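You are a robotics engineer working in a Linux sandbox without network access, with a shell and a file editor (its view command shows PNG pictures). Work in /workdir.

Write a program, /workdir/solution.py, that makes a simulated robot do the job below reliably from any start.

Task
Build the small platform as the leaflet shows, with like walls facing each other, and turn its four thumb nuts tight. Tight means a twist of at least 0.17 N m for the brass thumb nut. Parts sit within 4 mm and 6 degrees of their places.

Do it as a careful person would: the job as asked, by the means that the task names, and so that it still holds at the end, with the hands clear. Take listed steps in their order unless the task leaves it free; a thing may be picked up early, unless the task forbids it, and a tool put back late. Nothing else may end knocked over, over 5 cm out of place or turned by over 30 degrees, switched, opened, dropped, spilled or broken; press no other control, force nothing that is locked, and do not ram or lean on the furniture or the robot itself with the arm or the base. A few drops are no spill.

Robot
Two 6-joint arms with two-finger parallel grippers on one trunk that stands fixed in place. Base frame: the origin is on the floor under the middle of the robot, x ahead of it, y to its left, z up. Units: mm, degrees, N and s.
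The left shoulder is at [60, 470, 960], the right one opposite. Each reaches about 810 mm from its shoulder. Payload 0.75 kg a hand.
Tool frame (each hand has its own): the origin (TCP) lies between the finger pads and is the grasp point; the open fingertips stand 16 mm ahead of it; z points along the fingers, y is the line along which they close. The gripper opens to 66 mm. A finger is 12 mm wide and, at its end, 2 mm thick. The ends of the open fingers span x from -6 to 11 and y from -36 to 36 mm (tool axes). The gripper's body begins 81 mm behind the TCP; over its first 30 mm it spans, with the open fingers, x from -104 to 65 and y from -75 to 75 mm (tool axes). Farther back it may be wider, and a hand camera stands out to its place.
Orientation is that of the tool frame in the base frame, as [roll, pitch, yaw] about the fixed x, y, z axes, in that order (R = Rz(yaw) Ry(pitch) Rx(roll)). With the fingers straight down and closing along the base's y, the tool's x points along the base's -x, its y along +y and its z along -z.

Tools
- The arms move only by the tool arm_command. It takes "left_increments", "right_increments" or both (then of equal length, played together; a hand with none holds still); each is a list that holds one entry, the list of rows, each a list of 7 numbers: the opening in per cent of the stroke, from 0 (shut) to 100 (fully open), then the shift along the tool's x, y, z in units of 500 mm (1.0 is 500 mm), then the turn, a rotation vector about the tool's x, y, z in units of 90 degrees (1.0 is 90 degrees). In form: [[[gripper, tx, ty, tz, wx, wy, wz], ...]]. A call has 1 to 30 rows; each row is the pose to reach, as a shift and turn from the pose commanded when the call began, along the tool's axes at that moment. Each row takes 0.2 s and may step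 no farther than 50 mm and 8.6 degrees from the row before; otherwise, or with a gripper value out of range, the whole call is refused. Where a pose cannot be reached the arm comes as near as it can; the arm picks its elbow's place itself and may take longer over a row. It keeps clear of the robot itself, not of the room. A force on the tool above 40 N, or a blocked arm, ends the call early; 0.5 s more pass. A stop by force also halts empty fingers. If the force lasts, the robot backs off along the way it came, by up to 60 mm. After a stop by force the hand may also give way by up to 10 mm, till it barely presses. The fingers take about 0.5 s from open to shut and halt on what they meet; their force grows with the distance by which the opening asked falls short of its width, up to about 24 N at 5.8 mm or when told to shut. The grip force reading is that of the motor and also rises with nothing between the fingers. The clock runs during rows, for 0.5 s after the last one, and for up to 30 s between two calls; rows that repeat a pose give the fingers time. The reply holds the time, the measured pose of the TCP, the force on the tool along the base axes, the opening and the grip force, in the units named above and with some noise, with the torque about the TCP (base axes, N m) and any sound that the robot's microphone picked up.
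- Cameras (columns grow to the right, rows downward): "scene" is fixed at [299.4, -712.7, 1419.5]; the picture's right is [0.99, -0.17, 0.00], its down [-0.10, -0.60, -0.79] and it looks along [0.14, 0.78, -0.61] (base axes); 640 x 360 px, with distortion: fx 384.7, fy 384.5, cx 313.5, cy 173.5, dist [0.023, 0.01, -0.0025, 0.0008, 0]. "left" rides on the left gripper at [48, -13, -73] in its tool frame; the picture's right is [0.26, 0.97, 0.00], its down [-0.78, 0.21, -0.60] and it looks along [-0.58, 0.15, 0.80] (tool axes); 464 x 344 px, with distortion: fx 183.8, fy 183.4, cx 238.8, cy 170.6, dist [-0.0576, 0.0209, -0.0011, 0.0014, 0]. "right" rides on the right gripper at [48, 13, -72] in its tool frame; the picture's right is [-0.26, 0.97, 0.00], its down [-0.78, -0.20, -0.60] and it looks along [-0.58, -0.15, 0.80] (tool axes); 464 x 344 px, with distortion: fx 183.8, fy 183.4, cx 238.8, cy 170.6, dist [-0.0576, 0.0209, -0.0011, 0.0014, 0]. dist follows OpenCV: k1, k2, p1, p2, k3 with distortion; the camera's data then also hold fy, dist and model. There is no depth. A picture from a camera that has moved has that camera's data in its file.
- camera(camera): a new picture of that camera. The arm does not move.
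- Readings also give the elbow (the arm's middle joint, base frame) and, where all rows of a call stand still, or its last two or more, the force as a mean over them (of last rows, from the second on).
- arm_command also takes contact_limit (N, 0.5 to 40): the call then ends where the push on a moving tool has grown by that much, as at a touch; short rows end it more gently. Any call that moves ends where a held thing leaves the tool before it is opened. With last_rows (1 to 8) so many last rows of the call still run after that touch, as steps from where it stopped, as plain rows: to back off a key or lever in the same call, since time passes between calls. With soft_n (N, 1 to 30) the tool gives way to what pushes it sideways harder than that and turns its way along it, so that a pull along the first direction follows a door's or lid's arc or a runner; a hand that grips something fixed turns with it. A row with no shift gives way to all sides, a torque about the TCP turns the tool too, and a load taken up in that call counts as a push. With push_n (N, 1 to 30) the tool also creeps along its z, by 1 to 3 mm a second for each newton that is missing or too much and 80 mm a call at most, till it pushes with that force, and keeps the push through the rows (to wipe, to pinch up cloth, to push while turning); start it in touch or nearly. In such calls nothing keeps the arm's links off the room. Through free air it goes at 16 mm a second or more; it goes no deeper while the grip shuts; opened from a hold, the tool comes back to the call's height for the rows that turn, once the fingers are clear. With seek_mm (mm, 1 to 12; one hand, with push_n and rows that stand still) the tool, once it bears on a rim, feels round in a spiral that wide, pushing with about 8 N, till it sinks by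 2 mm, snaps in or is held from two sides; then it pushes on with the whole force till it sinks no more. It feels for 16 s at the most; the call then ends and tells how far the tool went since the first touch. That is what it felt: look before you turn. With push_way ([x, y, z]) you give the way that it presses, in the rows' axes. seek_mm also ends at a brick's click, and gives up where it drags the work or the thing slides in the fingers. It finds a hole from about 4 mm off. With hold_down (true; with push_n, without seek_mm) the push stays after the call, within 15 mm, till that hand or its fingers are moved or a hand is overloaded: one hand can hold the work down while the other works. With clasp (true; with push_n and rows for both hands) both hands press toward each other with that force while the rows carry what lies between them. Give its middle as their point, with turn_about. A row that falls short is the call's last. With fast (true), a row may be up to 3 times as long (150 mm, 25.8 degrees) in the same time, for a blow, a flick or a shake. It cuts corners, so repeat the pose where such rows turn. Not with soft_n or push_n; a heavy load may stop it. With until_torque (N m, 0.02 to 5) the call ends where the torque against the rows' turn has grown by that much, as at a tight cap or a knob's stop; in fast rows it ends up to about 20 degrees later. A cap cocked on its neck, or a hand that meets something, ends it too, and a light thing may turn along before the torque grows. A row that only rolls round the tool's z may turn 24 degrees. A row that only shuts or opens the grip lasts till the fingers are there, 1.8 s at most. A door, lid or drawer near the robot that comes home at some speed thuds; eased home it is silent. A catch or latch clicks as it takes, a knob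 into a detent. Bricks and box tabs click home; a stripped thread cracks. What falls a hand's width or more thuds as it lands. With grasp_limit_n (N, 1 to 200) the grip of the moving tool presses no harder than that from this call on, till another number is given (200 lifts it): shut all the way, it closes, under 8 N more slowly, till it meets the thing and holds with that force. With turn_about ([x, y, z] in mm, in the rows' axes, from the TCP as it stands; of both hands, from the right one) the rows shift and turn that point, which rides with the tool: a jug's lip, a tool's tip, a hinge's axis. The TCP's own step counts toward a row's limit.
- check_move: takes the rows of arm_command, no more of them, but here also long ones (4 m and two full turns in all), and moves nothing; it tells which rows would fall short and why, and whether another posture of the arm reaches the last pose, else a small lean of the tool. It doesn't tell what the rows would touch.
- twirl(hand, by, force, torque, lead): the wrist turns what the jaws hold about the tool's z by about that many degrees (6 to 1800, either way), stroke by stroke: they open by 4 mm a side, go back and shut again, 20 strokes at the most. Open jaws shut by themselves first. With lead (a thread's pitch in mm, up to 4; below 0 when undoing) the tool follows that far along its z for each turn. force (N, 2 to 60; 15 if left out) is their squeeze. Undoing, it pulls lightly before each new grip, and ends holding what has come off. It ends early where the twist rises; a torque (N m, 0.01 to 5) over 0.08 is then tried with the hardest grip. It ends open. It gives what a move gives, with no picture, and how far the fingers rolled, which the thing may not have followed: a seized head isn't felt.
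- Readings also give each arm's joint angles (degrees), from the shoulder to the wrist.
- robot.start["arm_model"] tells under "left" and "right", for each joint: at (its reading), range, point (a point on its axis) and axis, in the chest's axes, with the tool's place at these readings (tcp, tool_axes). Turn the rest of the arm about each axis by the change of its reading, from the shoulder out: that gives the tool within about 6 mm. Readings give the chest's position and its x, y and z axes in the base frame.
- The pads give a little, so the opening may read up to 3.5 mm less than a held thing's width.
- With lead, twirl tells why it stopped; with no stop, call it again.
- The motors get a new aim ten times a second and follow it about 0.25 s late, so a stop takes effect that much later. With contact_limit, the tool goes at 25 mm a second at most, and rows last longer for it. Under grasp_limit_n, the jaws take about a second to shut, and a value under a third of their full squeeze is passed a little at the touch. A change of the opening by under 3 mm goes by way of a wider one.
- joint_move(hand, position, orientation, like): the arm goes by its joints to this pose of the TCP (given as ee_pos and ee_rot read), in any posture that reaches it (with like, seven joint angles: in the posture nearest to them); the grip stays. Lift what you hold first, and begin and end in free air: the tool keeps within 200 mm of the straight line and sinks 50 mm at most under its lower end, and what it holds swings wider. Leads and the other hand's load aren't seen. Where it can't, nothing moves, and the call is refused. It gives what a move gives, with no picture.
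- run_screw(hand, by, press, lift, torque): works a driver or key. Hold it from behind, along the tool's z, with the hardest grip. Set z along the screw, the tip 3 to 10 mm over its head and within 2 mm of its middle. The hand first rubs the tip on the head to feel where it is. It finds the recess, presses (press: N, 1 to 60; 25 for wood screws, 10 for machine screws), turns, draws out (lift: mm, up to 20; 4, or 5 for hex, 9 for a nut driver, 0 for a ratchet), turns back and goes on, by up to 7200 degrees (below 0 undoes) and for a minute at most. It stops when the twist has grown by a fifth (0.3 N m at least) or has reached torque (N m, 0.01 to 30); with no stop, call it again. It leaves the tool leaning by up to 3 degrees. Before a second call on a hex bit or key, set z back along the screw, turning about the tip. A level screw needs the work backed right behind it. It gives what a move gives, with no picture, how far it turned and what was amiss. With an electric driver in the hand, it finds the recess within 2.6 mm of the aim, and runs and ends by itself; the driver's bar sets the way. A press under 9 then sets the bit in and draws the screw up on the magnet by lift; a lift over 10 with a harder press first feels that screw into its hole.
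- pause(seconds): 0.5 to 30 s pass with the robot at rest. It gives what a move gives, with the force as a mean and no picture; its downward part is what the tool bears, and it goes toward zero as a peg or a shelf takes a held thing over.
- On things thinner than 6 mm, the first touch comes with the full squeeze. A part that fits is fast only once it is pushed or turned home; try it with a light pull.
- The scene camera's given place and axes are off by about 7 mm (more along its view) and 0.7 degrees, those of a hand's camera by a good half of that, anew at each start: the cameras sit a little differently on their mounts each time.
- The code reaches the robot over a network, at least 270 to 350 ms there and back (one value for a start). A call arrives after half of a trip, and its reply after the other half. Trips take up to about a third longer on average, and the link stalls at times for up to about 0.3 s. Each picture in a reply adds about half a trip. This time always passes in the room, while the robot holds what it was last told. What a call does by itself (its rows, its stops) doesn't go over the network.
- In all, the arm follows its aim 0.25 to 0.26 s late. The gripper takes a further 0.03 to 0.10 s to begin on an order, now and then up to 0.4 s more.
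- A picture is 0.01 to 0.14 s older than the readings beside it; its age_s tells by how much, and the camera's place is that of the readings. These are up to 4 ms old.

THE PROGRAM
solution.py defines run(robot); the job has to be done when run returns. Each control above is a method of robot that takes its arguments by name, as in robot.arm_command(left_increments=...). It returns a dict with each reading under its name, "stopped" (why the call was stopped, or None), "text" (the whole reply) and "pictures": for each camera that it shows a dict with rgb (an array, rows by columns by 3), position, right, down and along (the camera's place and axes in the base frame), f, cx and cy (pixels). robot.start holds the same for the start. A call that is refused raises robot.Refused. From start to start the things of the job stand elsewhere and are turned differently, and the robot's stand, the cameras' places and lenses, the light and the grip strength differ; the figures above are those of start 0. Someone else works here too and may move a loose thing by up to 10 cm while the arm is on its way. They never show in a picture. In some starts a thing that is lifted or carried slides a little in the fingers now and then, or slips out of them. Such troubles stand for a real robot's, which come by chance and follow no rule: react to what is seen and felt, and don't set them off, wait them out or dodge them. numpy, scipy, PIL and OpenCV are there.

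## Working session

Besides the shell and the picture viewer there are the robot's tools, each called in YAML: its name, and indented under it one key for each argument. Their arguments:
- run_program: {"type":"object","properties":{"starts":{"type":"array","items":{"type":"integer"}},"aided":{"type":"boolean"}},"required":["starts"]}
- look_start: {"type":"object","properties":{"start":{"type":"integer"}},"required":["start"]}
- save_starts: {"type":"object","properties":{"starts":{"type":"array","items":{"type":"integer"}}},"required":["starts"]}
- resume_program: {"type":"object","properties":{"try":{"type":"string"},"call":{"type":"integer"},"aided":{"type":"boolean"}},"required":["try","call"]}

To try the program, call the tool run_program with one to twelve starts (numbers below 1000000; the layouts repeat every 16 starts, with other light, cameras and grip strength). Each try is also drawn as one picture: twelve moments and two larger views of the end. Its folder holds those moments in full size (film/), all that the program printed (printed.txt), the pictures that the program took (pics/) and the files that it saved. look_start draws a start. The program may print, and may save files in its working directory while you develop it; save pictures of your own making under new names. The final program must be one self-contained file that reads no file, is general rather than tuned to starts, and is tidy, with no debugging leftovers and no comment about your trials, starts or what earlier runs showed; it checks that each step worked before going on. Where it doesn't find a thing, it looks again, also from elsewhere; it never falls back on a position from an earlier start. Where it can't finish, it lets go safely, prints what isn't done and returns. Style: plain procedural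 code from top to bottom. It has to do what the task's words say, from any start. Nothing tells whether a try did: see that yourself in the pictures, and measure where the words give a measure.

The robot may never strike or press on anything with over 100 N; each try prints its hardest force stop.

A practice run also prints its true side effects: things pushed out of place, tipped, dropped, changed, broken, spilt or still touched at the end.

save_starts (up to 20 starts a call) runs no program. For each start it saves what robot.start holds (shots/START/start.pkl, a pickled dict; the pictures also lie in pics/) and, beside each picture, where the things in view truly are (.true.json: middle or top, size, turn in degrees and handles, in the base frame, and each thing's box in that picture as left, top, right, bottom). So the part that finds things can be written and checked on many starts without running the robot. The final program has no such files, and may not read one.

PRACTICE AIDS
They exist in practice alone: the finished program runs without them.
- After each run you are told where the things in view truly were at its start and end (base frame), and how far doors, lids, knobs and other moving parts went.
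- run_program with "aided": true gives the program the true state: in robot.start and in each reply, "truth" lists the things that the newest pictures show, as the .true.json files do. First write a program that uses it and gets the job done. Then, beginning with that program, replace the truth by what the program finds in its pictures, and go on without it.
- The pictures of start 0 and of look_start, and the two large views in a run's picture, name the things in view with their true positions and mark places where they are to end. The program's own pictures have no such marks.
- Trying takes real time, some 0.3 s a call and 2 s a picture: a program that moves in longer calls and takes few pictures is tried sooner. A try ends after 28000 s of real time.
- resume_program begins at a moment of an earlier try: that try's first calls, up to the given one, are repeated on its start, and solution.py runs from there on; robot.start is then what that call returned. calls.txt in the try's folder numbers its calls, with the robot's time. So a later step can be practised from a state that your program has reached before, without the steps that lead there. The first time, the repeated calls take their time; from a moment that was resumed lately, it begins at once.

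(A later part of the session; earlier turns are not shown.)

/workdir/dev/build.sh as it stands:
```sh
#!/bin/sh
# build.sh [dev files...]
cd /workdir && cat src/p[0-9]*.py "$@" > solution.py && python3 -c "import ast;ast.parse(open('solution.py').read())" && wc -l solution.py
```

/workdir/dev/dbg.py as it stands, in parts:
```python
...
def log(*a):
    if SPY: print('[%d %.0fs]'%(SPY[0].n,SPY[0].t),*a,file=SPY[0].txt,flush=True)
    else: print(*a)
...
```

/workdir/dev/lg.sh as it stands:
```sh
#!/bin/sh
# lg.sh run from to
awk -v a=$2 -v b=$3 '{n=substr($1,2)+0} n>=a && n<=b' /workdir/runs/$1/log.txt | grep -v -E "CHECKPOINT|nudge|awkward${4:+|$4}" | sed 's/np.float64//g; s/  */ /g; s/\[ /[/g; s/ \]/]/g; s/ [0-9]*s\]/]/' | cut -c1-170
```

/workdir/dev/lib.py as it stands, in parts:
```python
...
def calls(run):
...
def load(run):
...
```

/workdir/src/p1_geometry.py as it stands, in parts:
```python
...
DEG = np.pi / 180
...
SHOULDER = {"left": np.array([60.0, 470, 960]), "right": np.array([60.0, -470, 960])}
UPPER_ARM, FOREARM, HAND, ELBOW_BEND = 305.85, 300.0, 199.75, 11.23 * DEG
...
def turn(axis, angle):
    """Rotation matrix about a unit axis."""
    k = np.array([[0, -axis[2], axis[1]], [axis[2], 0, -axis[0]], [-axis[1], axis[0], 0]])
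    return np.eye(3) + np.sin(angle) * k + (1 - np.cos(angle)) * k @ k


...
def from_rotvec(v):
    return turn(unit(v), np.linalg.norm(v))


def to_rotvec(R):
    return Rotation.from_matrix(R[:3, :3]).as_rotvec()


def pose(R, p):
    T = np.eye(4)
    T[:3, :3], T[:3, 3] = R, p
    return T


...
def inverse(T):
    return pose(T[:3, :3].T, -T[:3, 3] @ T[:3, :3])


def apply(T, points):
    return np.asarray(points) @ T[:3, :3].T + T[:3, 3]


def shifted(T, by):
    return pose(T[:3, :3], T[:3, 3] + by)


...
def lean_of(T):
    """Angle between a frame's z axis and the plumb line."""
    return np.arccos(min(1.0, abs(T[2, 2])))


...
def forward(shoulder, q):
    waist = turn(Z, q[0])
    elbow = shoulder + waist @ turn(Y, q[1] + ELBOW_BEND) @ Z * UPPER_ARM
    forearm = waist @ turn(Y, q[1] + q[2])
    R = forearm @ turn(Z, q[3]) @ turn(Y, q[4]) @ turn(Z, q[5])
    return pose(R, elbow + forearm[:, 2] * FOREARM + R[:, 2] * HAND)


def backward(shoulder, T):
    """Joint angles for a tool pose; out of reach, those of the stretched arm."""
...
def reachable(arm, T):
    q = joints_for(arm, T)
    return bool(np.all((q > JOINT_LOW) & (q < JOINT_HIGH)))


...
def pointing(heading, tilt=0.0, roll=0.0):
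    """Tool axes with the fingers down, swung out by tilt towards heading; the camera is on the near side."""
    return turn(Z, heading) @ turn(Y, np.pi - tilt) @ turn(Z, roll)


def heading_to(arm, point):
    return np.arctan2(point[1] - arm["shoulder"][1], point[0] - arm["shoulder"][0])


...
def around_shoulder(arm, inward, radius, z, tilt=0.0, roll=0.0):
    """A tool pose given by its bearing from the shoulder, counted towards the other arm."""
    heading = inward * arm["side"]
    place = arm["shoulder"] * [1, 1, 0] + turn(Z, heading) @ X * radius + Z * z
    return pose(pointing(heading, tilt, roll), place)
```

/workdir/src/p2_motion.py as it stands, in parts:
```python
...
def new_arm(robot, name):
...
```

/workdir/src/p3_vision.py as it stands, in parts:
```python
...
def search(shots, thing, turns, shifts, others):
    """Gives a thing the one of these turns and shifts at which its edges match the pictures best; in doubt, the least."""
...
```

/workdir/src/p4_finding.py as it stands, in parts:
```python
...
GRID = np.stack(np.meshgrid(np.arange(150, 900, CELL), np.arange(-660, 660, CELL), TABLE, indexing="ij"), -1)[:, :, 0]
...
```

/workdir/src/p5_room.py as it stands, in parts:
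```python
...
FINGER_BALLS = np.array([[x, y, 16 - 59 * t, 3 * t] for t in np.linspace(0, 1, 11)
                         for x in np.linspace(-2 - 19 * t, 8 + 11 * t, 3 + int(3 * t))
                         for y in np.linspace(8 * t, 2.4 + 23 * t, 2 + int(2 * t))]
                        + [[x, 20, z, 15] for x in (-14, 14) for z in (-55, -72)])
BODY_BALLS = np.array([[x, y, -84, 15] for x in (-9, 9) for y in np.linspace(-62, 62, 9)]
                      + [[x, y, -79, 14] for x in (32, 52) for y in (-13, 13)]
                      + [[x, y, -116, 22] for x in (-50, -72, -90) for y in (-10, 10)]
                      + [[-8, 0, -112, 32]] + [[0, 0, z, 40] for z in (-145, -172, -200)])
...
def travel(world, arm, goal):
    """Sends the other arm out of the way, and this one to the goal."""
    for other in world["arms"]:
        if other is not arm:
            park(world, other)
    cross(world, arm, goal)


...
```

```bash
cd /workdir; for s in 6 10; do echo "#### $s"; dev/lg.sh 025_start$s 60 999 "again|hint|down |shut|TEXT|locate|grip 0.[789]" | cut -c1-140; tail -8 runs/025_start$s/log.txt | grep -E "line" | tail -2 | cut -c1-120; done
```

```text
#### 6
[62] pick panel left 10 [577.2 286. 748.] rv[0. 0. -3.4] 0.76 [-2. -0.3 0.] rv[0. 0. 0.] T(-6.8 -0.1 0.5 y-4 t0)
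[79] put [575.2 285.9 748.] rv[0. 0. -3.4] stands 0.83 [0.1 -0.3 0.] rv[0. 0. 0.2]
[82] ===== panel back
[85] pick panel left 10 [579.6 325.9 748.] rv[0. 0. -3.4] 0.87 [-1.8 0.2 0.] rv[0. 0. 0.] T(-6.2 1.2 0.5 y-4 t0)
[102] put [577.8 326.2 748.] rv[0. 0. -3.4] stands 0.81 [0.4 -0.5 0.] rv[0. 0. -0.]
[105] ===== drop post
[108] pick post right 0 [312.5 -38.7 740.] rv[0. 0. 68.5] 0.92 [0.6 0.3 0.] rv[0. 0. 0.6] T(-5.5 -0.1 0.0 y-111 t0)
[151] missing []
[155] pick post right 60 [382. -89.1 752.5] rv[115.2 22.4 -115.2] 0.83 [0. -1.2 -0.1] rv[0.4 0. -0.] T(-5.8 0.6 0.5 y-68 t90)
[162] TROUBLE in tidy something is in the right hand's way
[197] missing []
[200] pick post right 70 [288.5 -126.6 752.5] rv[-17.1 88.8 17.1] 0.9 [0. 0.7 0.9] rv[-0.3 0. -0.] T(-5.6 0.2 0.5 y-68 t90)
[208] TROUBLE in tidy the post is not in the fingers
[242] missing []
[246] pick post right 60 [384.1 -89.4 752.5] rv[115.5 22. -115.5] 0.76 [0. -1.2 -0.] rv[-0.4 -0. 0.] T(-4.7 1.0 0.5 y-68 t90)
[253] TROUBLE in tidy something is in the right hand's way
[253] ===== drop nut
[257] pick nut right 0 [309.3 16.9 740.] rv[0. 0. 68.5] 0.96 [-0.1 0.3 0.] rv[0. 0. 0.] T(-6.0 -1.1 0.0 y-22 t0)
[315] examined 6 0 T(-4.6 -0.2 0.0 y-47 t0)
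[315] missing []
[319] pick post right 60 [383.9 -89.7 752.5] rv[115.2 22.5 -115.2] 0.82 [0. -1.5 -0.4] rv[0.5 0. -0.] T(-4.8 1.4 0.5 y-68 t90)
[326] TROUBLE in tidy something is in the right hand's way
[361] missing []
[364] pick post right 70 [290.4 -126.4 752.5] rv[-16.8 88.9 16.8] 0.94 [0. 1.1 0.7] rv[-0.4 0. -0.] T(-4.9 1.5 0.5 y-68 t90)
[383] put [370. -100. 740.] rv[0. 0. -40.] stands 0.93 [-0. -0.7 0.] rv[0. 0. -0.4]
[384] ALL UPRIGHT [('post', 180)]
[384] ===== upend nut
[388] pick nut left 45 [393.9 472.6 740.] rv[-0. -0. -106.9] 0.87 [-1.2 -0.4 0.] rv[0. 0. 0.] T(-7.2 0.9 0.0 y-140 t0)
[403] put [402. 499.3 752.] rv[-4. 89.9 4.] stands 0.79 [0. 6.3 0.7] rv[-0.5 -0. 0.]
[403] Traceback (most recent call last):
[403] END cpu 87
  File "solution.py", line 2083, in take
#### 10
[62] pick panel left 10 [415.5 362.1 748.] rv[0. 0. 1.2] 0.82 [-0.7 -0.4 0.] rv[0. 0. -0.1] T(0.9 0.7 0.5 y2 t0)
[78] put [414.9 361.7 748.] rv[0. 0. 1.1] stands 0.81 [0.8 -0.7 0.] rv[0. 0. 0.1]
[81] ===== panel back
[84] pick panel left 10 [415.6 361. 748.] rv[0. 0. 1.3] 0.83 [0.2 -0.1 0.] rv[0. 0. -0.] T(1.8 -0.1 0.5 y2 t0)
[100] put [415.8 360.9 748.] rv[0. 0. 1.2] stands 0.53 [2.1 5.9 0.] rv[0. 0. 0.2]
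[103] ===== drop post
[106] pick post right 0 [313.6 -73.3 740.] rv[0. 0. 42.2] 0.83 [0.6 0.2 0.] rv[0. 0. 0.2] T(0.9 2.2 0.0 y133 t0)
[150] missing []
[154] pick post left 40 [294.4 -44.8 752.5] rv[-80.5 -61.3 -80.5] 0.85 [0. 0.8 0.3] rv[-0.1 -0. -0.] T(0.7 0.4 0.5 y165 t90)
[170] put [310. -20. 740.] rv[0. 0. 61.2] stands 0.9 [0.1 -1.3 0.] rv[0. 0. 0.3]
[171] ALL UPRIGHT []
[171] ===== drop nut
[174] pick nut left 0 [579.7 281.2 740.] rv[0. 0. -13.2] 0.8 [-0.3 0. 0.] rv[0. 0. 0.] T(1.4 0.3 0.0 y46 t0)
[232] examined 6 180 T(0.7 0.5 0.0 y-66 t180)
[232] missing []
[232] NO PLAN [542.7 259.5 756.] rv[13.3 179.5 -0.]
[232] ===== upend nut
[236] pick nut right 45 [310.1 187.6 740.] rv[0. 0. 81.6] 0.91 [2.2 0.1 0.] rv[0. 0. 0.] T(1.4 2.8 0.0 y164 t0)
[256] put [382. -440.8 752.] rv[-4.5 89.9 4.5] stands 0.74 [0. -2.9 1.] rv[0.5 0. -0.]
[256] Traceback (most recent call last):
[256] END cpu 66
  File "solution.py", line 2083, in take
```

```bash
cd /workdir; for s in 7 14; do echo "#### $s"; dev/lg.sh 025_start$s 60 999 "again|hint|down |shut|TEXT|locate|grip 0.[789]|missing \[\]" | cut -c1-140; tail -18 runs/025_start$s/log.txt | grep -E "line" | tail -6 | cut -c1-120; done; dev/lg.sh 025_start6 155 162; dev/lg.sh 025_start6 200 208; grep nudge runs/025_start6/log.txt | awk '{n=substr($1,2)+0} n>=155 && n<=208'
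```

```text
#### 7
[62] pick panel left 10 [520.2 398.9 748.] rv[0. 0. -13.3] 0.9 [-0.7 -0.3 0.] rv[0. 0. 0.5] T(3.5 -3.3 0.5 y-12 t0)
[79] put [519.5 398.7 748.] rv[0. 0. -12.8] stands 0.91 [-0.1 -0.2 0.] rv[0. 0. 0.2]
[82] ===== panel back
[85] pick panel left 10 [519.3 398.5 748.] rv[0. 0. -12.6] 0.9 [1.9 0.3 0.] rv[0. 0. 0.] T(3.3 -3.6 0.5 y-12 t0)
[102] put [521.3 398.4 748.] rv[0. 0. -12.6] stands 0.91 [-0.1 -0.9 0.] rv[0. 0. -0.3]
[105] ===== drop post
[108] pick post left 0 [355.9 230.9 740.] rv[0. 0. -50.2] 0.84 [0.4 -0.5 0.] rv[0. 0. 0.2] T(1.8 -1.7 0.0 y131 t0)
[155] pick post left 90 [227.8 263.5 752.5] rv[37.1 84.3 -37.1] 0.79 [0. -0.1 0.6] rv[0.4 0. -0.] T(1.7 -2.1 0.5 y42 t90)
[167] STOPPED arm_command stopped in row 4 (left hand): the force on the tool changed by as much as was asked; the commanded pose now lies o
[172] put [237.7 258.1 752.5] rv[38.8 83.8 -38.8] stands 0.79 [0. -0.9 -0.9] rv[-0.1 0. 0.]
[175] pick post left 90 [236.4 258.2 752.5] rv[38.7 83.8 -38.7] 0.83 [0. 0.2 0.2] rv[0. 0. -0.] T(2.0 -1.9 0.5 y41 t90)
[186] STOPPED arm_command stopped in row 4 (left hand): the force on the tool changed by as much as was asked; the commanded pose now lies o
[191] put [237.7 258.1 752.5] rv[38.8 83.8 -38.8] stands 0.79 [0. -0.5 -0.9] rv[-0.1 0. 0.]
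[194] pick post left 90 [236.7 258.5 752.5] rv[38.8 83.8 -38.8] 0.78 [0. -0.3 0.2] rv[-0. 0. 0.] T(2.0 -1.9 0.5 y41 t90)
[205] STOPPED arm_command stopped in row 3 (left hand): the force on the tool changed by as much as was asked; the commanded pose now lies o
[210] put [237.7 258.1 752.5] rv[38.8 83.8 -38.8] stands 0.8 [0. -0.5 -1.8] rv[0.2 0. -0.]
[213] pick post left 90 [236.1 259.2 752.5] rv[39. 83.7 -39.] 0.81 [0. 0.2 0.4] rv[-0.1 0. 0.] T(1.8 -2.2 0.5 y41 t90)
[227] put [237.7 258.1 752.5] rv[38.8 83.8 -38.8] stands 0.77 [0. -1.2 -0.2] rv[-0.1 0. 0.]
[265] pick post left 90 [236.4 258.4 752.5] rv[38.5 83.9 -38.5] 0.81 [0. -0.4 0.7] rv[0.3 0. -0.] T(2.0 -2.5 0.5 y41 t90)
[276] STOPPED arm_command stopped in row 4 (left hand): the force on the tool changed by as much as was asked; the commanded pose now lies o
[281] put [237.7 258.1 752.5] rv[38.8 83.8 -38.8] stands 0.81 [0. -0.7 -1.3] rv[0.1 -0. -0.]
[284] pick post left 90 [236.3 258.7 752.5] rv[38.9 83.8 -38.9] 0.79 [0. 0. -0.1] rv[-0. -0. 0.] T(1.5 -2.4 0.5 y41 t90)
[294] STOPPED arm_command stopped in row 4 (left hand): the force on the tool changed by as much as was asked; the commanded pose now lies o
[299] put [237.7 258.1 752.5] rv[38.8 83.8 -38.8] stands 0.83 [0. -1.4 -1.7] rv[0.1 0. -0.]
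[299] NO PLAN [235.5 258.5 752.5] rv[38.9 83.8 -38.9]
[299] ===== drop nut
[303] pick nut right 0 [231.4 -92.3 740.] rv[0. 0. 68.5] 0.95 [-0.3 0.1 0.] rv[0. 0. 0.] T(-0.8 -0.5 0.0 y99 t0)
[310] TROUBLE something is in the right hand's way
[344] NO PLAN [235.6 259.7 752.5] rv[38.6 83.9 -38.6]
[344] ===== upend nut
[348] pick nut left 45 [231.3 -92.3 740.] rv[0. 0. 0.] 0.0 [-9. -7.5 0.] rv[0. 0. 0.] T(-9.7 -7.8 0.0 y99 t0)
[348] TROUBLE the nut is not where it was
[383] NO PLAN [235.8 259.7 752.5] rv[38.7 83.8 -38.7]
[383] ===== plate off
[386] pick plate right 0 [399.1 -220. 756.] rv[0. 0. 9.] 0.98 [-0.2 -0. 0.] rv[0. 0. 0.2] T(-2.1 -2.0 0.0 y-80 t0)
[428] NO PLAN [235.4 259.5 752.5] rv[38.9 83.8 -38.9]
[428] ===== plate back
[431] pick plate right 0 [399.1 -220.9 756.] rv[0. 0. 9.1] 0.98 [-0.3 -0.2 0.] rv[0. 0. 0.2] T(-2.1 -2.1 0.0 y-80 t0)
[447] put [398.9 -221.1 756.] rv[0. 0. 9.3] stands 0.98 [0.9 0.7 0.] rv[0. 0. 0.3]
[450] END cpu 83
#### 14
[62] pick panel left 10 [462.4 428.1 748.] rv[0. 0. 34.5] 0.89 [-1.4 -0.1 0.] rv[0. 0. 1.] T(-2.6 2.2 0.5 y35 t0)
[79] put [461.4 427.2 748.] rv[0. 0. 35.5] stands 0.85 [-0.5 -0.5 0.] rv[0. 0. -0.1]
[82] ===== panel back
[85] pick panel left 10 [461.3 426.5 748.] rv[0. 0. 35.4] 0.86 [-0.5 -0.2 0.] rv[0. 0. 0.2] T(-2.0 3.1 0.5 y35 t0)
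[103] put [461. 426.1 748.] rv[0. 0. 35.7] stands 0.87 [-0.5 -0.3 0.] rv[0. 0. 0.1]
[106] ===== drop post
[109] pick post right 0 [273.1 -129.3 740.] rv[0. 0. 78.7] 0.9 [0.9 0.6 0.] rv[0. 0. -0.7] T(-0.3 3.7 0.0 y-12 t0)
[155] pick post right 50 [242.3 -297.1 752.5] rv[-48.9 80.1 48.9] 0.93 [0. 0.3 0.3] rv[0.2 0. -0.] T(0.2 3.7 0.5 y-29 t90)
[172] put [310. -240. 740.] rv[0. 0. -47.1] stands 0.94 [-0. -0.7 0.] rv[0. 0. -1.1]
[173] ALL UPRIGHT [('post', 180)]
[173] ===== drop nut
[177] pick nut left 0 [328.1 360. 740.] rv[0. 0. -21.6] 0.95 [0.2 -0.3 0.] rv[0. 0. 0.] T(-0.9 2.7 0.0 y-130 t0)
[233] examined 6 90 T(-0.5 2.4 0.0 y-81 t90)
[236] pick nut left 45 [285.4 256.8 752.] rv[122.3 10.2 -122.3] 0.9 [0. -0.4 0.8] rv[-0.2 -0. 0.] T(-1.3 2.7 0.0 y-81 t90)
[243] TROUBLE in tidy something is in the left hand's way
[243] TROUBLE in tidy the robot refused: row 1 steps farther than a row can; nothing moved
[243] TROUBLE in tidy the robot refused: row 1 steps farther than a row can; nothing moved
[243] ===== upend nut
[247] pick nut left 45 [328.5 -135.5 740.] rv[0. 0. -51.6] 0.0 [0. 0. 0.] rv[0. 0. 0.] T(-0.5 4.5 0.0 y-152 t0)
[247] TROUBLE the nut is not where it was
[286] pick nut left 45 [285.2 256.1 752.] rv[123.5 8. -123.5] 0.89 [0. -1.1 0.5] rv[-2.6 -0. 0.] T(-1.2 2.7 0.0 y-81 t90)
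[293] TROUBLE in tidy something is in the left hand's way
[293] TROUBLE in tidy the robot refused: row 1 steps farther than a row can; nothing moved
[293] TROUBLE in tidy the robot refused: row 1 steps farther than a row can; nothing moved
[293] ===== plate off
[298] pick plate right 0 [489.9 -274.3 756.] rv[0. 0. -5.9] 0.95 [-0.1 0. 0.] rv[0. 0. 0.2] T(0.8 3.7 0.0 y-96 t0)
[308] TROUBLE in tidy the robot refused: row 1 steps farther than a row can; nothing moved
[309] TROUBLE in tidy the robot refused: row 1 steps farther than a row can; nothing moved
[310] TROUBLE in tidy the robot refused: row 1 steps farther than a row can; nothing moved
[310] ===== plate back
[314] pick plate right 0 [489.8 -274.3 756.] rv[0. 0. -5.7] 0.92 [-2.2 -2.7 0.] rv[0. 0. 1.4] T(1.3 4.2 0.0 y-95 t0)
[330] put [487.3 -276.8 756.] rv[0. 0. -4.3] stands 0.96 [0.5 0.3 0.] rv[0. 0. 0.1]
[332] Traceback (most recent call last):
[332] END cpu 71
  File "solution.py", line 2106, in main
  File "solution.py", line 1916, in free_hands
  File "solution.py", line 315, in open_to
  File "solution.py", line 243, in send
  File "solution.py", line 198, in order
[155] pick post right 60 [382. -89.1 752.5] rv[115.2 22.4 -115.2] 0.83 [0. -1.2 -0.1] rv[0.4 0. -0.] T(-5.8 0.6 0.5 y-68 t90)
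[162] TROUBLE in tidy something is in the right hand's way
[200] pick post right 70 [288.5 -126.6 752.5] rv[-17.1 88.8 17.1] 0.9 [0. 0.7 0.9] rv[-0.3 0. -0.] T(-5.6 0.2 0.5 y-68 t90)
[206] shut 24.5 [0.12 1.04 2.17]
[208] TROUBLE in tidy the post is not in the fingers
[158 359s]   nudge [-1.7  -0.66 45.68]
[159 364s]   nudge [-1.81 -1.48 45.28]
[160 368s]   nudge [-1.36  0.83 47.29]
[161 373s]   nudge [-0.65  0.19 47.13]
[162 378s]   nudge [-1.07 -0.95 46.02]
[203 464s]   nudge [1.62 0.93 2.13]
[204 466s]   nudge [1.03 1.42 1.63]
[205 467s]   nudge [-0.72 -0.02  1.68]
```

```bash
cd /workdir; cat > dev/g5.py <<'E'
exec(open('/workdir/dev/lib.py').read())
run,name,a,b=sys.argv[1],sys.argv[2],int(sys.argv[3]),int(sys.argv[4])
side=1 if name=='right' else -1; C=None
for c in calls(run):
    kw,r=c['kw'],c['r']
    if c['name']=='joint_move' and kw['hand']==name: C=pose(Rotation.from_euler('xyz',kw['orientation'],degrees=True).as_matrix(),kw['position'])
    elif name+'_increments' in kw and C is not None:
        row=np.array(kw[name+'_increments'][0][-1]); C=C@pose(from_rotvec(row[4:]*90*DEG),row[1:4]*500)
    if a<=c['n']<=b and 't' in r:
        print(c['n'],c['name'][:3],'aim',(backward(SHOULDER[name],C)/DEG).round(0),'is',(np.delete(r[name+'_joint angles'],2)*[side,1,1,side,1,side]).round(0),np.round(r[name+'_ee_pos']),'gap',r[name+'_finger_gap'],r[name+'_wrist_force'],[l[:150] for l in r['text'].split('\n') if not l.startswith(('left','right','chest','t:','taken','stops so far'))])
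E
(python3 dev/g5.py 025_start6 right 153 158; python3 dev/g5.py 025_start6 right 205 209;  python3 dev/g5.py 025_start7 right 301 306; python3 dev/g5.py 025_start14 left 234 239) | sed 's/  */ /g'; python3 -c "
import pickle; s=pickle.load(open('/workdir/shots/0/start.pkl','rb')); m=s['arm_model']['right']; print([j['range'] for j in (m['joints'] if 'joints' in m else m)])"
```

```text
153 arm aim [ 65. 17. 122. -51. 25. -93.] is [ 65. 18. 122. -50. 26. -94.] [ 298. -119. 828.] gap 47.8 [0.1, 0.2, 1.7] []
154 joi aim [ 65. 17. 121. -50. 26. -94.] is [ 65. 18. 122. -49. 26. -94.] [ 297. -119. 827.] gap 47.8 [-1.3, -1.4, -0.4] []
156 arm aim [ 65. 21. 122. -58. 23. -84.] is [ 65. 21. 122. -56. 24. -85.] [ 296. -118. 805.] gap 47.8 [0.1, 0.3, 1.5] []
157 arm aim [ 65. 29. 121. -73. 20. -67.] is [ 65. 22. 122. -56. 23. -86.] [ 295. -118. 803.] gap 47.8 [-0.4, -1.6, 1.0] []
158 arm aim [ 65. 29. 121. -74. 20. -66.] is [ 65. 22. 122. -56. 23. -86.] [ 295. -118. 803.] gap 47.8 [-0.2, -1.0, 1.1] []
205 arm aim [47. 56. 59. 8. 82. 23.] is [47. 56. 59. 8. 82. 24.] [376. -89. 759.] gap 47.9 [-1.8, -1.4, 0.7] []
206 arm aim [47. 55. 59. 8. 82. 24.] is [47. 56. 59. 8. 82. 24.] [377. -88. 760.] gap 24.5 [1.8, 1.4, 0.2] []
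207 arm aim [47. 51. 58. 8. 86. 24.] is [47. 53. 59. 8. 85. 24.] [377. -89. 792.] gap 0.3 [3.8, 4.7, -1.6] []
209 arm aim [47. 52. 59. 8. 85. 24.] is [47. 53. 59. 8. 85. 24.] [378. -89. 792.] gap 14.0 [2.5, 3.5, -1.1] []
301 arm aim [ 67. 24. 103. -1. 51. -3.] is [ 66. 24. 104. -1. 51. -3.] [230. -88. 827.] gap 44.1 [-0.9, 0.9, 1.4] []
302 joi aim [ 66. 23. 103. -1. 51. -3.] is [ 66. 24. 104. -1. 51. -3.] [230. -88. 827.] gap 44.1 [0.2, 1.9, -1.1] []
304 arm aim [ 67. 27. 104. -1. 48. -2.] is [ 66. 27. 104. -1. 47. -2.] [231. -84. 804.] gap 44.1 [0.1, 0.7, 1.0] []
305 arm aim [ 66. 32. 104. -1. 41. -2.] is [ 66. 28. 104. -1. 45. -2.] [230. -85. 791.] gap 44.1 [0.6, 1.3, 1.3] []
306 arm aim [ 66. 32. 104. -1. 41. -2.] is [ 66. 29. 104. -1. 46. -3.] [230. -86. 789.] gap 44.1 [-1.3, -3.3, 0.5] []
234 arm aim [-74. 11. 143. 71. 46. 33.] is [-74. 9. 143. 68. 48. 37.] [263. 255. 839.] gap 43.4 [-0.1, -0.5, 1.7] []
235 joi aim [-74. 8. 143. 68. 48. 37.] is [-74. 9. 143. 68. 48. 37.] [263. 255. 839.] gap 43.4 [-0.3, 1.2, -0.8] []
237 arm aim [-75. 17. 143. 76. 45. 25.] is [-74. 9. 143. 68. 47. 36.] [263. 255. 838.] gap 43.4 [0.2, 0.2, 1.3] []
238 arm aim [-75. 27. 141. 84. 43. 13.] is [-74. 9. 143. 68. 47. 36.] [263. 255. 838.] gap 43.4 [-0.8, -0.2, 1.6] []
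239 arm aim [-75. 28. 141. 85. 43. 12.] is [-74. 8. 143. 68. 47. 37.] [263. 254. 839.] gap 43.4 [-0.7, -1.1, 1.7] []Traceback (most recent call last):
  File "<string>", line 2, in <module>
    import pickle; s=pickle.load(open('/workdir/shots/0/start.pkl','rb')); m=s['arm_model']['right']; print([j['range'] for j in (m['joints'] if 'joints' in m else m)])
                                                                                                             ~^^^^^^^^^
TypeError: string indices must be integers, not 'str'
```

```bash
cd /workdir; ls runs/025_start7/ runs/025_start7/film | head -40 | tr '\n' ' '; cat > dev/x21.py <<'E'
def probe(robot,arm,poses):
    back=inverse(forward(SHOULDER[arm['name']],arm['aim'])); steps=[back@T for T in poses]
    rows=[[60.]+(s[:3,3]/500).tolist()+(to_rotvec(s)/(90*DEG)).tolist() for s in steps]
    return robot.r.check_move(**{arm['name']+'_increments':[rows]})
def main(robot):
    arms=[new_arm(robot,n) for n in('left','right')]; world={'arms':arms,'things':[],'far edge':np.full(GRID.shape[1],900.)}
    a=arms[1]; travel(world,a,pose(pointing(60*DEG),[300,-90,1000]))
    r=probe(robot,a,[pose(pointing(66*DEG),[230,-88,z]) for z in range(900,740,-20)]); print({k:v for k,v in r.items()})
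    r=probe(robot,a,[pose(pointing(66*DEG),[x,-88,760]) for x in range(320,140,-20)]); print(r['text'])
E
dev/build.sh dev/dbg.py dev/x21.py
```

```text
runs/025_start7/: calls.txt ck_0151_go.pkl ck_0261_go.pkl ck_0344_go.pkl ck_0383_go.pkl ck_0428_go.pkl film film.png log.pkl log.txt pics printed.txt snap_0062_001.jpg snap_0068_002.jpg snap_0070_003.jpg snap_0076_004.jpg snap_0079_005.jpg snap_0085_006.jpg snap_0091_007.jpg snap_0093_008.jpg snap_0099_009.jpg snap_0102_010.jpg snap_0108_011.jpg snap_0114_012.jpg snap_0155_013.jpg snap_0162_014.jpg snap_0164_015.jpg snap_0169_016.jpg snap_0172_017.jpg snap_0175_018.jpg snap_0181_019.jpg snap_0183_020.jpg snap_0188_021.jpg snap_0191_022.jpg snap_0194_023.jpg snap_0200_024.jpg snap_0202_025.jpg snap_0207_026.jpg snap_0210_027.jpg 2072 solution.py
```

run_program:
  starts: [7]
  aided: true

```text
start 7: the program ran to its end; ended at 12 s after 8 calls; force stops 0; side effects: none; picture: runs/026_start7/film.png
truly, at the start (base frame, mm): platform base middle [504.0, 149.0, 805.0], turned 8.0 degrees; slotted post middle [347.0, -40.0, 790.0], turned -85.0 degrees; slotted post middle [302.0, 120.0, 790.0], turned -119.0 degrees; slotted post middle [595.0, 15.0, 790.0], turned -21.0 degrees; slotted post middle [354.0, 232.0, 790.0], turned 131.0 degrees; white wall panel middle [525.0, 441.0, 795.0], turned -12.0 degrees; black wall panel middle [516.0, 402.0, 795.0], turned -12.0 degrees; black wall panel middle [499.0, 324.0, 795.0], turned -12.0 degrees; white wall panel middle [508.0, 363.0, 795.0], turned -12.0 degrees; top plate middle [401.0, -218.0, 759.0], turned -80.0 degrees; brass thumb nut middle [409.0, 314.0, 748.0], turned 96.0 degrees; brass thumb nut middle [321.0, 71.0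, 748.0], turned -24.0 degrees; brass thumb nut middle [232.0, -92.0, 748.0], turned 99.0 degrees; brass thumb nut middle [280.0, -43.0, 748.0], turned 30.0 degrees; panel rack middle [512.0, 382.0, 755.0], turned -102.0 degrees; leaflet middle [743.0, 128.0, 873.0], turned -87.0 degrees
truly, at the end (base frame, mm): platform base middle [504.0, 149.0, 805.0], turned 8.0 degrees; slotted post middle [347.0, -40.0, 790.0], turned -85.0 degrees; slotted post middle [302.0, 120.0, 790.0], turned -119.0 degrees; slotted post middle [595.0, 15.0, 790.0], turned -21.0 degrees; slotted post middle [354.0, 232.0, 790.0], turned 131.0 degrees; white wall panel middle [525.0, 441.0, 795.0], turned -12.0 degrees; black wall panel middle [516.0, 402.0, 795.0], turned -12.0 degrees; black wall panel middle [499.0, 324.0, 795.0], turned -12.0 degrees; white wall panel middle [508.0, 363.0, 795.0], turned -12.0 degrees; top plate middle [401.0, -218.0, 759.0], turned -80.0 degrees; brass thumb nut middle [409.0, 314.0, 748.0], turned 96.0 degrees; brass thumb nut middle [321.0, 71.0, 748.0], turned -24.0 degrees; brass thumb nut middle [232.0, -92.0, 748.0], turned 99.0 degrees; brass thumb nut middle [280.0, -43.0, 748.0], turned 30.0 degrees; panel rack middle [512.0, 382.0, 755.0], turned -102.0 degrees
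rees; no clear posture reaches the last pose from here; it does with the tool turned by [-5.0, 14.0, 0.0] degrees about the base axes)", 'truth': [{'name': 'platform base', 'centre': [504.0, 149.0, 805.0], 'size': [180.0, 180.0, 129.0], 'yaw': 8.0, 'tilt': 0, 'foot_top_z': [740.0, 869.0]}, {'name': 'slotted post', 'centre': [347.0, -40.0, 790.0], 'size': [25.0, 25.0, 100.0], 'yaw': -85.0, 'tilt': 0, 'foot_top_z': [740.0, 840.0]}, {'name': 'slotted post', 'centre': [302.0, 120.0, 790.0], 'size': [25.0, 25.0, 100.0], 'yaw': -119.0, 'tilt': 0, 'foot_top_z': [740.0, 840.0]}, {'name': 'slotted post', 'centre': [595.0, 15.0, 790.0], 'size': [25.0, 25.0, 100.0], 'yaw': -21.0, 'tilt': 0, 'foot_top_z': [740.0, 840.0]}, {'name': 'slotted post', 'centre': [354.0, 232.0, 790.0], 'size': [25.0, 25.0, 100.0], 'yaw': 131.0, 'tilt': 0, 'foot_top_z': [740.0, 840.0]}, {'name': 'white wall panel', 'centre': [525.0, 441.0, 795.0], 'size': [120.0, 5.0, 95.0], 'yaw': -12.0, 'tilt': 0, 'foot_top_z': [748.0, 843.0]}, {'name': 'black wall panel', 'centre': [516.0, 402.0, 795.0], 'size': [120.0, 5.0, 95.0], 'yaw': -12.0, 'tilt': 0, 'foot_top_z': [748.0, 843.0]}, {'name': 'black wall panel', 'centre': [499.0, 324.0, 795.0], 'size': [120.0, 5.0, 95.0], 'yaw': -12.0, 'tilt': 0, 'foot_top_z': [748.0, 843.0]}, {'name': 'white wall panel', 'centre': [508.0, 363.0, 795.0], 'size': [120.0, 5.0, 95.0], 'yaw': -12.0, 'tilt': 0, 'foot_top_z': [748.0, 843.0]}, {'name': 'top plate', 'centre': [401.0, -218.0, 759.0], 'size': [160.0, 160.0, 6.0], 'yaw': -80.0, 'tilt': 0, 'foot_top_z': [756.0, 762.0]}, {'name': 'brass thumb nut', 'centre': [409.0, 314.0, 748.0], 'size': [24.0, 24.0, 16.0], 'yaw': 96.0, 'tilt': 0, 'foot_top_z': [740.0, 756.0]}, {'name': 'brass thumb nut', 'centre': [321.0, 71.0, 748.0], 'size': [24.0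, 24.0, 16.0], 'yaw': -24.0, 'tilt': 0, 'foot_top_z': [740.0, 756.0]}, {'name': 'brass thumb nut', 'centre': [232.0, -92.0, 748.0], 'size': [24.0, 24.0, 16.0], 'yaw': 99.0, 'tilt': 0, 'foot_top_z': [740.0, 756.0]}, {'name': 'brass thumb nut', 'centre': [280.0, -43.0, 748.0], 'size': [24.0, 24.0, 16.0], 'yaw': 30.0, 'tilt': 0, 'foot_top_z': [740.0, 756.0]}, {'name': 'panel rack', 'centre': [512.0, 382.0, 755.0], 'size': [170.0, 100.0, 30.0], 'yaw': -102.0, 'tilt': 0, 'foot_top_z': [740.0, 770.0]}], 'pictures': {}}
right hand would fall short: row 5, 6, 7, 8, 9 (row 5: the arm would meet the robot's body; short by 12.0 mm and 0.0 degrees; no clear posture reaches the last pose from here)
```

View /workdir/runs/025_start7/film.png

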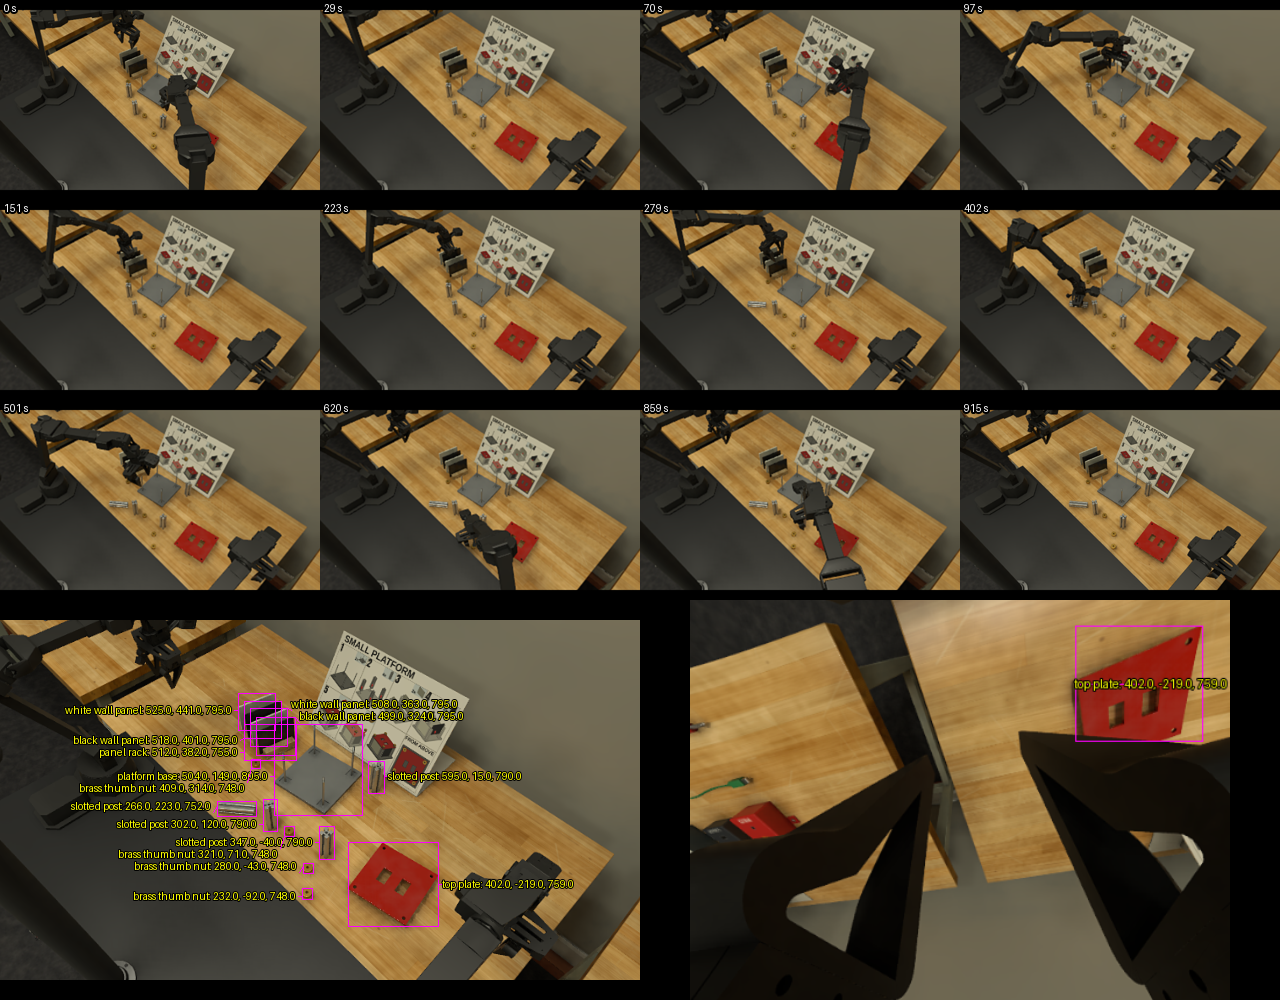

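```bash
cd /workdir; cat > dev/x21.py <<'E'
import re
def probe(robot,arm,poses):
    back=inverse(forward(SHOULDER[arm['name']],arm['aim'])); steps=[back@T for T in poses]
    rows=[[60.]+(s[:3,3]/500).tolist()+(to_rotvec(s)/(90*DEG)).tolist() for s in steps]
    return robot.r.check_move(**{arm['name']+'_increments':[rows]})['text']
def main(robot):
    arms=[new_arm(robot,n) for n in('left','right')]; world={'arms':arms,'things':[],'far edge':np.full(GRID.shape[1],900.)}
    rng=np.random.default_rng(int(arms[0]['q'][0]*-1e4)); out=[]
    for a in arms:
        travel(world,a,around_shoulder(a,35*DEG,400,1000))
        n=0
        while n<130:
            y=-a['side']*rng.uniform(-120,520); z=rng.choice([755,790,830,870,910,960,1010]); t=rng.choice([0,0,20,45]); way=rng.uniform(-np.pi,np.pi); roll=rng.choice([0,0,90,-90,150])
            ps=[]
            for x in range(400,100,-10):
                h=heading_to(a,[x,y]); T=pose(pointing(h+way,t*DEG,roll*DEG+way),[x,y,z])
                if reachable(a,T): ps.append(T)
                elif ps: break
            if len(ps)<8: continue
            n+=1
            try: out.append((a['name'],ps,probe(robot,a,ps)))
            except robot.Refused as e: log(e)
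    pickle.dump(out,open('map.pkl','wb'))
E
dev/build.sh dev/dbg.py dev/x21.py
```

```text
2086 solution.py
```

run_program:
  starts: [7]
  aided: true

```text
start 7: the program ran to its end; ended at 102 s after 268 calls; force stops 0; side effects: none; picture: runs/027_start7/film.png
truly, at the start (base frame, mm): platform base middle [504.0, 149.0, 805.0], turned 8.0 degrees; slotted post middle [347.0, -40.0, 790.0], turned -85.0 degrees; slotted post middle [302.0, 120.0, 790.0], turned -119.0 degrees; slotted post middle [595.0, 15.0, 790.0], turned -21.0 degrees; slotted post middle [354.0, 232.0, 790.0], turned 131.0 degrees; white wall panel middle [525.0, 441.0, 795.0], turned -12.0 degrees; black wall panel middle [516.0, 402.0, 795.0], turned -12.0 degrees; black wall panel middle [499.0, 324.0, 795.0], turned -12.0 degrees; white wall panel middle [508.0, 363.0, 795.0], turned -12.0 degrees; top plate middle [401.0, -218.0, 759.0], turned -80.0 degrees; brass thumb nut middle [409.0, 314.0, 748.0], turned 96.0 degrees; brass thumb nut middle [321.0, 71.0, 748.0], turned -24.0 degrees; brass thumb nut middle [232.0, -92.0, 748.0], turned 99.0 degrees; brass thumb nut middle [280.0, -43.0, 748.0], turned 30.0 degrees; panel rack middle [512.0, 382.0, 755.0], turned -102.0 degrees; leaflet middle [743.0, 128.0, 873.0], turned -87.0 degrees
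truly, at the end (base frame, mm): platform base middle [504.0, 149.0, 805.0], turned 8.0 degrees; slotted post middle [347.0, -40.0, 790.0], turned -85.0 degrees; slotted post middle [302.0, 120.0, 790.0], turned -119.0 degrees; slotted post middle [595.0, 15.0, 790.0], turned -21.0 degrees; slotted post middle [354.0, 232.0, 790.0], turned 131.0 degrees; white wall panel middle [525.0, 441.0, 795.0], turned -12.0 degrees; black wall panel middle [516.0, 402.0, 795.0], turned -12.0 degrees; black wall panel middle [499.0, 324.0, 795.0], turned -12.0 degrees; white wall panel middle [508.0, 363.0, 795.0], turned -12.0 degrees; top plate middle [401.0, -218.0, 759.0], turned -80.0 degrees; brass thumb nut middle [409.0, 314.0, 748.0], turned 96.0 degrees; brass thumb nut middle [321.0, 71.0, 748.0], turned -24.0 degrees; brass thumb nut middle [232.0, -92.0, 748.0], turned 99.0 degrees; brass thumb nut middle [280.0, -43.0, 748.0], turned 30.0 degrees; panel rack middle [512.0, 382.0, 755.0], turned -102.0 degrees
```

```bash
cd /workdir; cat > dev/g6.py <<'E'
exec(open('/workdir/dev/lib.py').read())
import re, collections
D=pickle.load(open('runs/027_start7/map.pkl','rb')); why=collections.Counter(); rows=[]
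for name,ps,t in D:
    m=re.search(r'\(row (\d+): ([^;]*);',t); why[m.group(2) if m else t[:50]]+=1
    k=int(m.group(1))-1 if m else None
    rows.append((name,ps,k,m.group(2) if m else ''))
if __name__=='__main__':
  print(why)
  for z in (755,790,830,870,910,960,1010):
    print(z,' '.join('%d/%d:%s'%(y,r,x) for y,r,x in sorted((ps[0][1,3]*(1 if name=='left' else -1),round(backward(SHOULDER[name],ps[0])[5]/DEG),'%d'%ps[k][0,3] if k is not None else '-') for name,ps,k,w in rows if ps[0][2,3]==z and lean_of(ps[0])<.01)))
E
python3 dev/g6.py
```

```text
Counter({'every row is in reach': 131, "the arm would meet the robot's body": 117, 'joint 6 at its end (1 is at the shoulder)': 11, "the arm can't take that pose from this posture": 1})
755 -94/150:250 -84/0:250 -75/-90:210 -68/0:250 -57/0:250 -39/-90:210 -19/0:240 87/90:220 133/-90:220 213/150:220 216/0:240 255/90:230 270/150:220 300/150:250 381/0:230 394/90:250 410/0:230 411/0:230 466/90:250
790 -102/0:240 -32/-90:210 -12/0:230 145/0:230 154/0:230 169/0:230 196/0:230 237/150:230 252/0:230 253/90:230 297/-90:230 334/0:230 362/90:230 372/0:220 394/90:230 414/150:250 416/0:220 418/0:220 449/-90:240
830 -92/90:190 -41/0:220 -22/150:280 7/150:270 57/90:200 95/0:220 144/0:210 151/150:200 151/150:210 153/90:200 171/-90:200 176/0:210 286/0:210 408/90:220 516/0:200
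870 -5/150:- 4/90:- 17/0:- 26/150:260 37/0:- 79/0:- 101/90:- 102/150:220 145/90:- 286/-90:- 300/0:- 315/90:- 344/90:150 374/90:180 433/150:180 475/0:180
910 -78/0:- -73/-90:- -67/90:- -48/90:- -30/0:- -30/90:- 3/150:- 27/-90:- 28/0:- 30/150:250 79/90:- 103/-90:- 105/0:- 108/90:- 113/-90:- 115/0:- 159/0:- 233/0:- 308/90:- 329/90:- 407/150:150 442/0:160 453/0:160 511/150:170
960 -45/0:- 2/0:- 3/-90:- 59/150:- 69/150:- 76/0:- 87/-90:- 93/-90:- 154/90:- 159/90:- 162/0:- 212/0:- 265/0:- 287/90:- 334/0:- 357/0:- 450/0:- 453/150:400 469/0:- 497/150:-
1010 -49/0:- -43/90:- 26/0:- 64/90:- 66/90:- 75/-90:- 88/0:- 148/90:- 322/0:- 345/0:- 361/-90:- 400/0:- 436/0:- 469/150:400
```

```bash
cd /workdir; cat > dev/g7.py <<'E'
__name__='x'
exec(open('/workdir/dev/g6.py').read())
def balls_of(name,T,gap=66):
    finger = FINGER_BALLS + [0, gap / 2, 0, 0]
    balls = np.vstack([finger, finger * [1, -1, 1, 1], BODY_BALLS]); balls[:, :3] = apply(T, balls[:, :3]); return balls
B=[(n,shifted(ps[k],X*5)) for n,ps,k,w in rows if 'body' in w and k>0]
F=[(n,ps[-1]) for n,ps,k,w in rows if k is None]
bb=np.array([balls_of(*b) for b in B]); ff=np.array([balls_of(*b) for b in F])
def dist(b,p): return np.min(np.hypot(np.maximum(b[...,0]-p[0],0),np.maximum(b[...,2]-p[1],0))-b[...,3],1)-p[2]
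r=least_squares(lambda p:np.r_[dist(bb,p),np.minimum(dist(ff,p),0)],[130,900,20],loss='soft_l1',f_scale=5); print(r.x)
d=dist(bb,r.x); print(np.percentile(d,[0,5,25,50,75,95,100]),np.sort(dist(ff,r.x))[:8])
for k in np.argsort(-abs(d))[:14]:
    n,T=B[k]; print(round(d[k]),n,T[:3,3].round(),'wrist',apply(T,-Z*HAND).round(),(backward(SHOULDER[n],T)/DEG).round())
E
python3 dev/g7.py
```

```text
[191.62 963.55 -16.6 ]
[-23.4  -16.07  -4.65   1.6    2.6   13.6   45.9 ] [-15.4  -15.4  -14.43  -6.31  -6.15  -6.14  -5.72  -5.4 ]
46 left [ 145.  436. 1010.] wrist [  91.  306. 1151.] [ -79.  -34.  142.   24.  111. -146.]
46 left [ 115.  441. 1010.] wrist [  88.  378. 1198.] [-73. -53. 141.  13. 107.  49.]
36 left [ 145.  401. 1010.] wrist [ 160.  542. 1151.] [ 36. -45. 147. -34. 108. -15.]
34 left [ 155.  413. 1010.] wrist [ 134.  553. 1151.] [ 48. -48. 148. -35. 109. -12.]
33 left [ 115.  483. 1010.] wrist [ 238.  413. 1151.] [-18. -30. 139.   9. 115.  58.]
-23 left [255. 182. 755.] wrist [191. 160. 943.] [ -67.   26.  124.   37.   35. -132.]
-23 left [235. -10. 790.] wrist [169. -26. 978.] [ -78.   44.   77.   23.   61. -109.]
-23 right [ 255. -412.  830.] wrist [ 129. -348.  971.] [ 60.  -0. 165. -77.  46. 114.]
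-21 left [225. 249. 830.] wrist [ 175.  296. 1018.] [-57.  -4. 149.  16.  16. -17.]
-19 left [255. 303. 790.] wrist [187. 297. 978.] [-54.   6. 150.  53.  21.  28.]
-18 left [335. -36. 790.] wrist [198. -69. 931.] [-76.  59.  58.  48.  71. 117.]
-15 left [135. 343. 870.] wrist [  25.  255. 1011.] [ -99.   -1.  148.   30.   73. -147.]
-15 left [195. -93. 830.] wrist [ 195.  -93. 1030.] [-77.  56.  43.   0.  81.  90.]
-15 left [225.   6. 830.] wrist [ 190.  -53. 1018.] [-76.  46.  64.  14.  84.  -8.]
```

```bash
cd /workdir; cat > dev/g7.py <<'E'
__name__='x'
exec(open('/workdir/dev/g6.py').read())
PTS=np.array([[0,0,0],[0,0,-50],[0,0,-95],[0,0,-130],[0,0,-165],[0,0,-200],[0,60,-84],[0,-60,-84],[-82,0,-105],[48,0,-73]])
def pts_of(name,T):
    q=backward(SHOULDER[name],T); p=apply(T,PTS)
    return np.vstack([p,p[5]-np.array([50,100,200])[:,None]*(turn(Z, q[0]) @ turn(Y, q[1] + q[2]))[:, 2]])
far=lambda n,T:np.linalg.norm((T[:3,3]-SHOULDER[n])[:2])>150
B=[(n,shifted(ps[k],X*5)) for n,ps,k,w in rows if 'body' in w and k>0 and far(n,ps[k])]
F=[(n,ps[-1]) for n,ps,k,w in rows if k is None and far(n,ps[-1])]
bb=np.array([pts_of(*b) for b in B]); ff=np.array([pts_of(*b) for b in F])
def alld(b,p): return np.hypot(np.maximum(b[...,0]-p[0],0),np.maximum(b[...,2]-p[1],0))-p[2:]
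def dist(b,p): return alld(b,p).min(1)
rng=np.random.default_rng(0)
r=min((least_squares(lambda p:np.r_[dist(bb,p),np.minimum(dist(ff,p),0)],np.r_[rng.uniform(100,180),rng.uniform(850,960),rng.uniform(20,80,13)],loss='soft_l1',f_scale=4) for _ in range(60)),key=lambda r:r.cost); print(r.x,r.cost)
d=dist(bb,r.x); print(np.percentile(d,[0,5,25,50,75,95,100]),np.sort(dist(ff,r.x))[:8],np.bincount(alld(bb,r.x).argmin(1)))
for k in np.argsort(-abs(d))[:8]:
    n,T=B[k]; print(round(d[k]),n,T[:3,3].round(),'wrist',apply(T,-Z*HAND).round(),(backward(SHOULDER[n],T)/DEG).round())
E
python3 dev/g7.py
```

```text
[215.02 960.63   0.    -0.02   0.    -3.16   0.   -12.81  -0.    -0.     0.    -0.    -1.99  15.18  44.76] 0.0
[-0. -0. -0. -0.  0.  0.  0.] [-0. -0. -0. -0. -0. -0. -0. -0.] [22  0 19  0  3  0  6  8 11 22  0  1  1]
0 left [195. -29. 870.] wrist [ 191.  112. 1011.] [-70.  21. 112. -78.  13. -12.]
0 left [215. 144. 830.] wrist [ 215.  144. 1030.] [-65.  16. 117.   0.  48.   1.]
0 left [195. -93. 830.] wrist [ 195.  -93. 1030.] [-77.  56.  43.   0.  81.  90.]
0 left [205. 151. 830.] wrist [ 205.  151. 1030.] [-66.  14. 119.  -0.  47. 151.]
0 left [225. 249. 830.] wrist [ 175.  296. 1018.] [-57.  -4. 149.  16.  16. -17.]
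0 left [215. 176. 830.] wrist [ 215.  176. 1030.] [-62.  12. 123.  -0.  45.   1.]
0 left [235. -10. 790.] wrist [169. -26. 978.] [ -78.   44.   77.   23.   61. -109.]
0 left [225. 493. 870.] wrist [ 182.  440. 1058.] [-14. -32. 161.  26.  45.  51.]
```

```bash
cd /workdir; sed -i "s/loss='soft_l1',f_scale=4)/loss='soft_l1',f_scale=4,bounds=([0,700]+[15]*13,[300,1100]+[200]*13))/" dev/g7.py; python3 dev/g7.py
```

```text
[176.52 840.49  29.93  55.06  43.99  55.3   41.72  90.4   23.53  20.41  23.96  15.01 102.37  73.86 157.74] 1729.0145829462565
[-29.93 -15.4   -4.44   0.09   3.42  11.17  95.62] [-0.42 -0.42 -0.42 -0.42 -0.42 -0.42 -0.42 -0.42] [17 53  0  0  0  2  7  8  2  4]
96 right [ 215. -451.  960.] wrist [  86. -393. 1101.] [ 71. -54. 160. -45.  82. -16.]
-30 left [165. 195. 830.] wrist [306. 202. 971.] [-47.  25. 117. -34.  74.  43.]
27 right [ 225. -500.  870.] wrist [ 183. -554. 1058.] [ -34.  -26.  157.   26.   50. -131.]
27 left [225. 493. 870.] wrist [ 182.  440. 1058.] [-14. -32. 161.  26.  45.  51.]
23 left [255. 415. 790.] wrist [255. 415. 990.] [-16.   2. 152.  -0.  27. 150.]
-20 left [195. -82. 790.] wrist [262. -71. 978.] [-69.  60.  46. -20.  79. 102.]
-17 right [215.  76. 755.] wrist [215.  76. 955.] [ 74.  59.  52.  -0.  69. -90.]
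-17 right [215.  39. 755.] wrist [215.  39. 955.] [ 73.  51.  68.  -0.  61. -91.]
```

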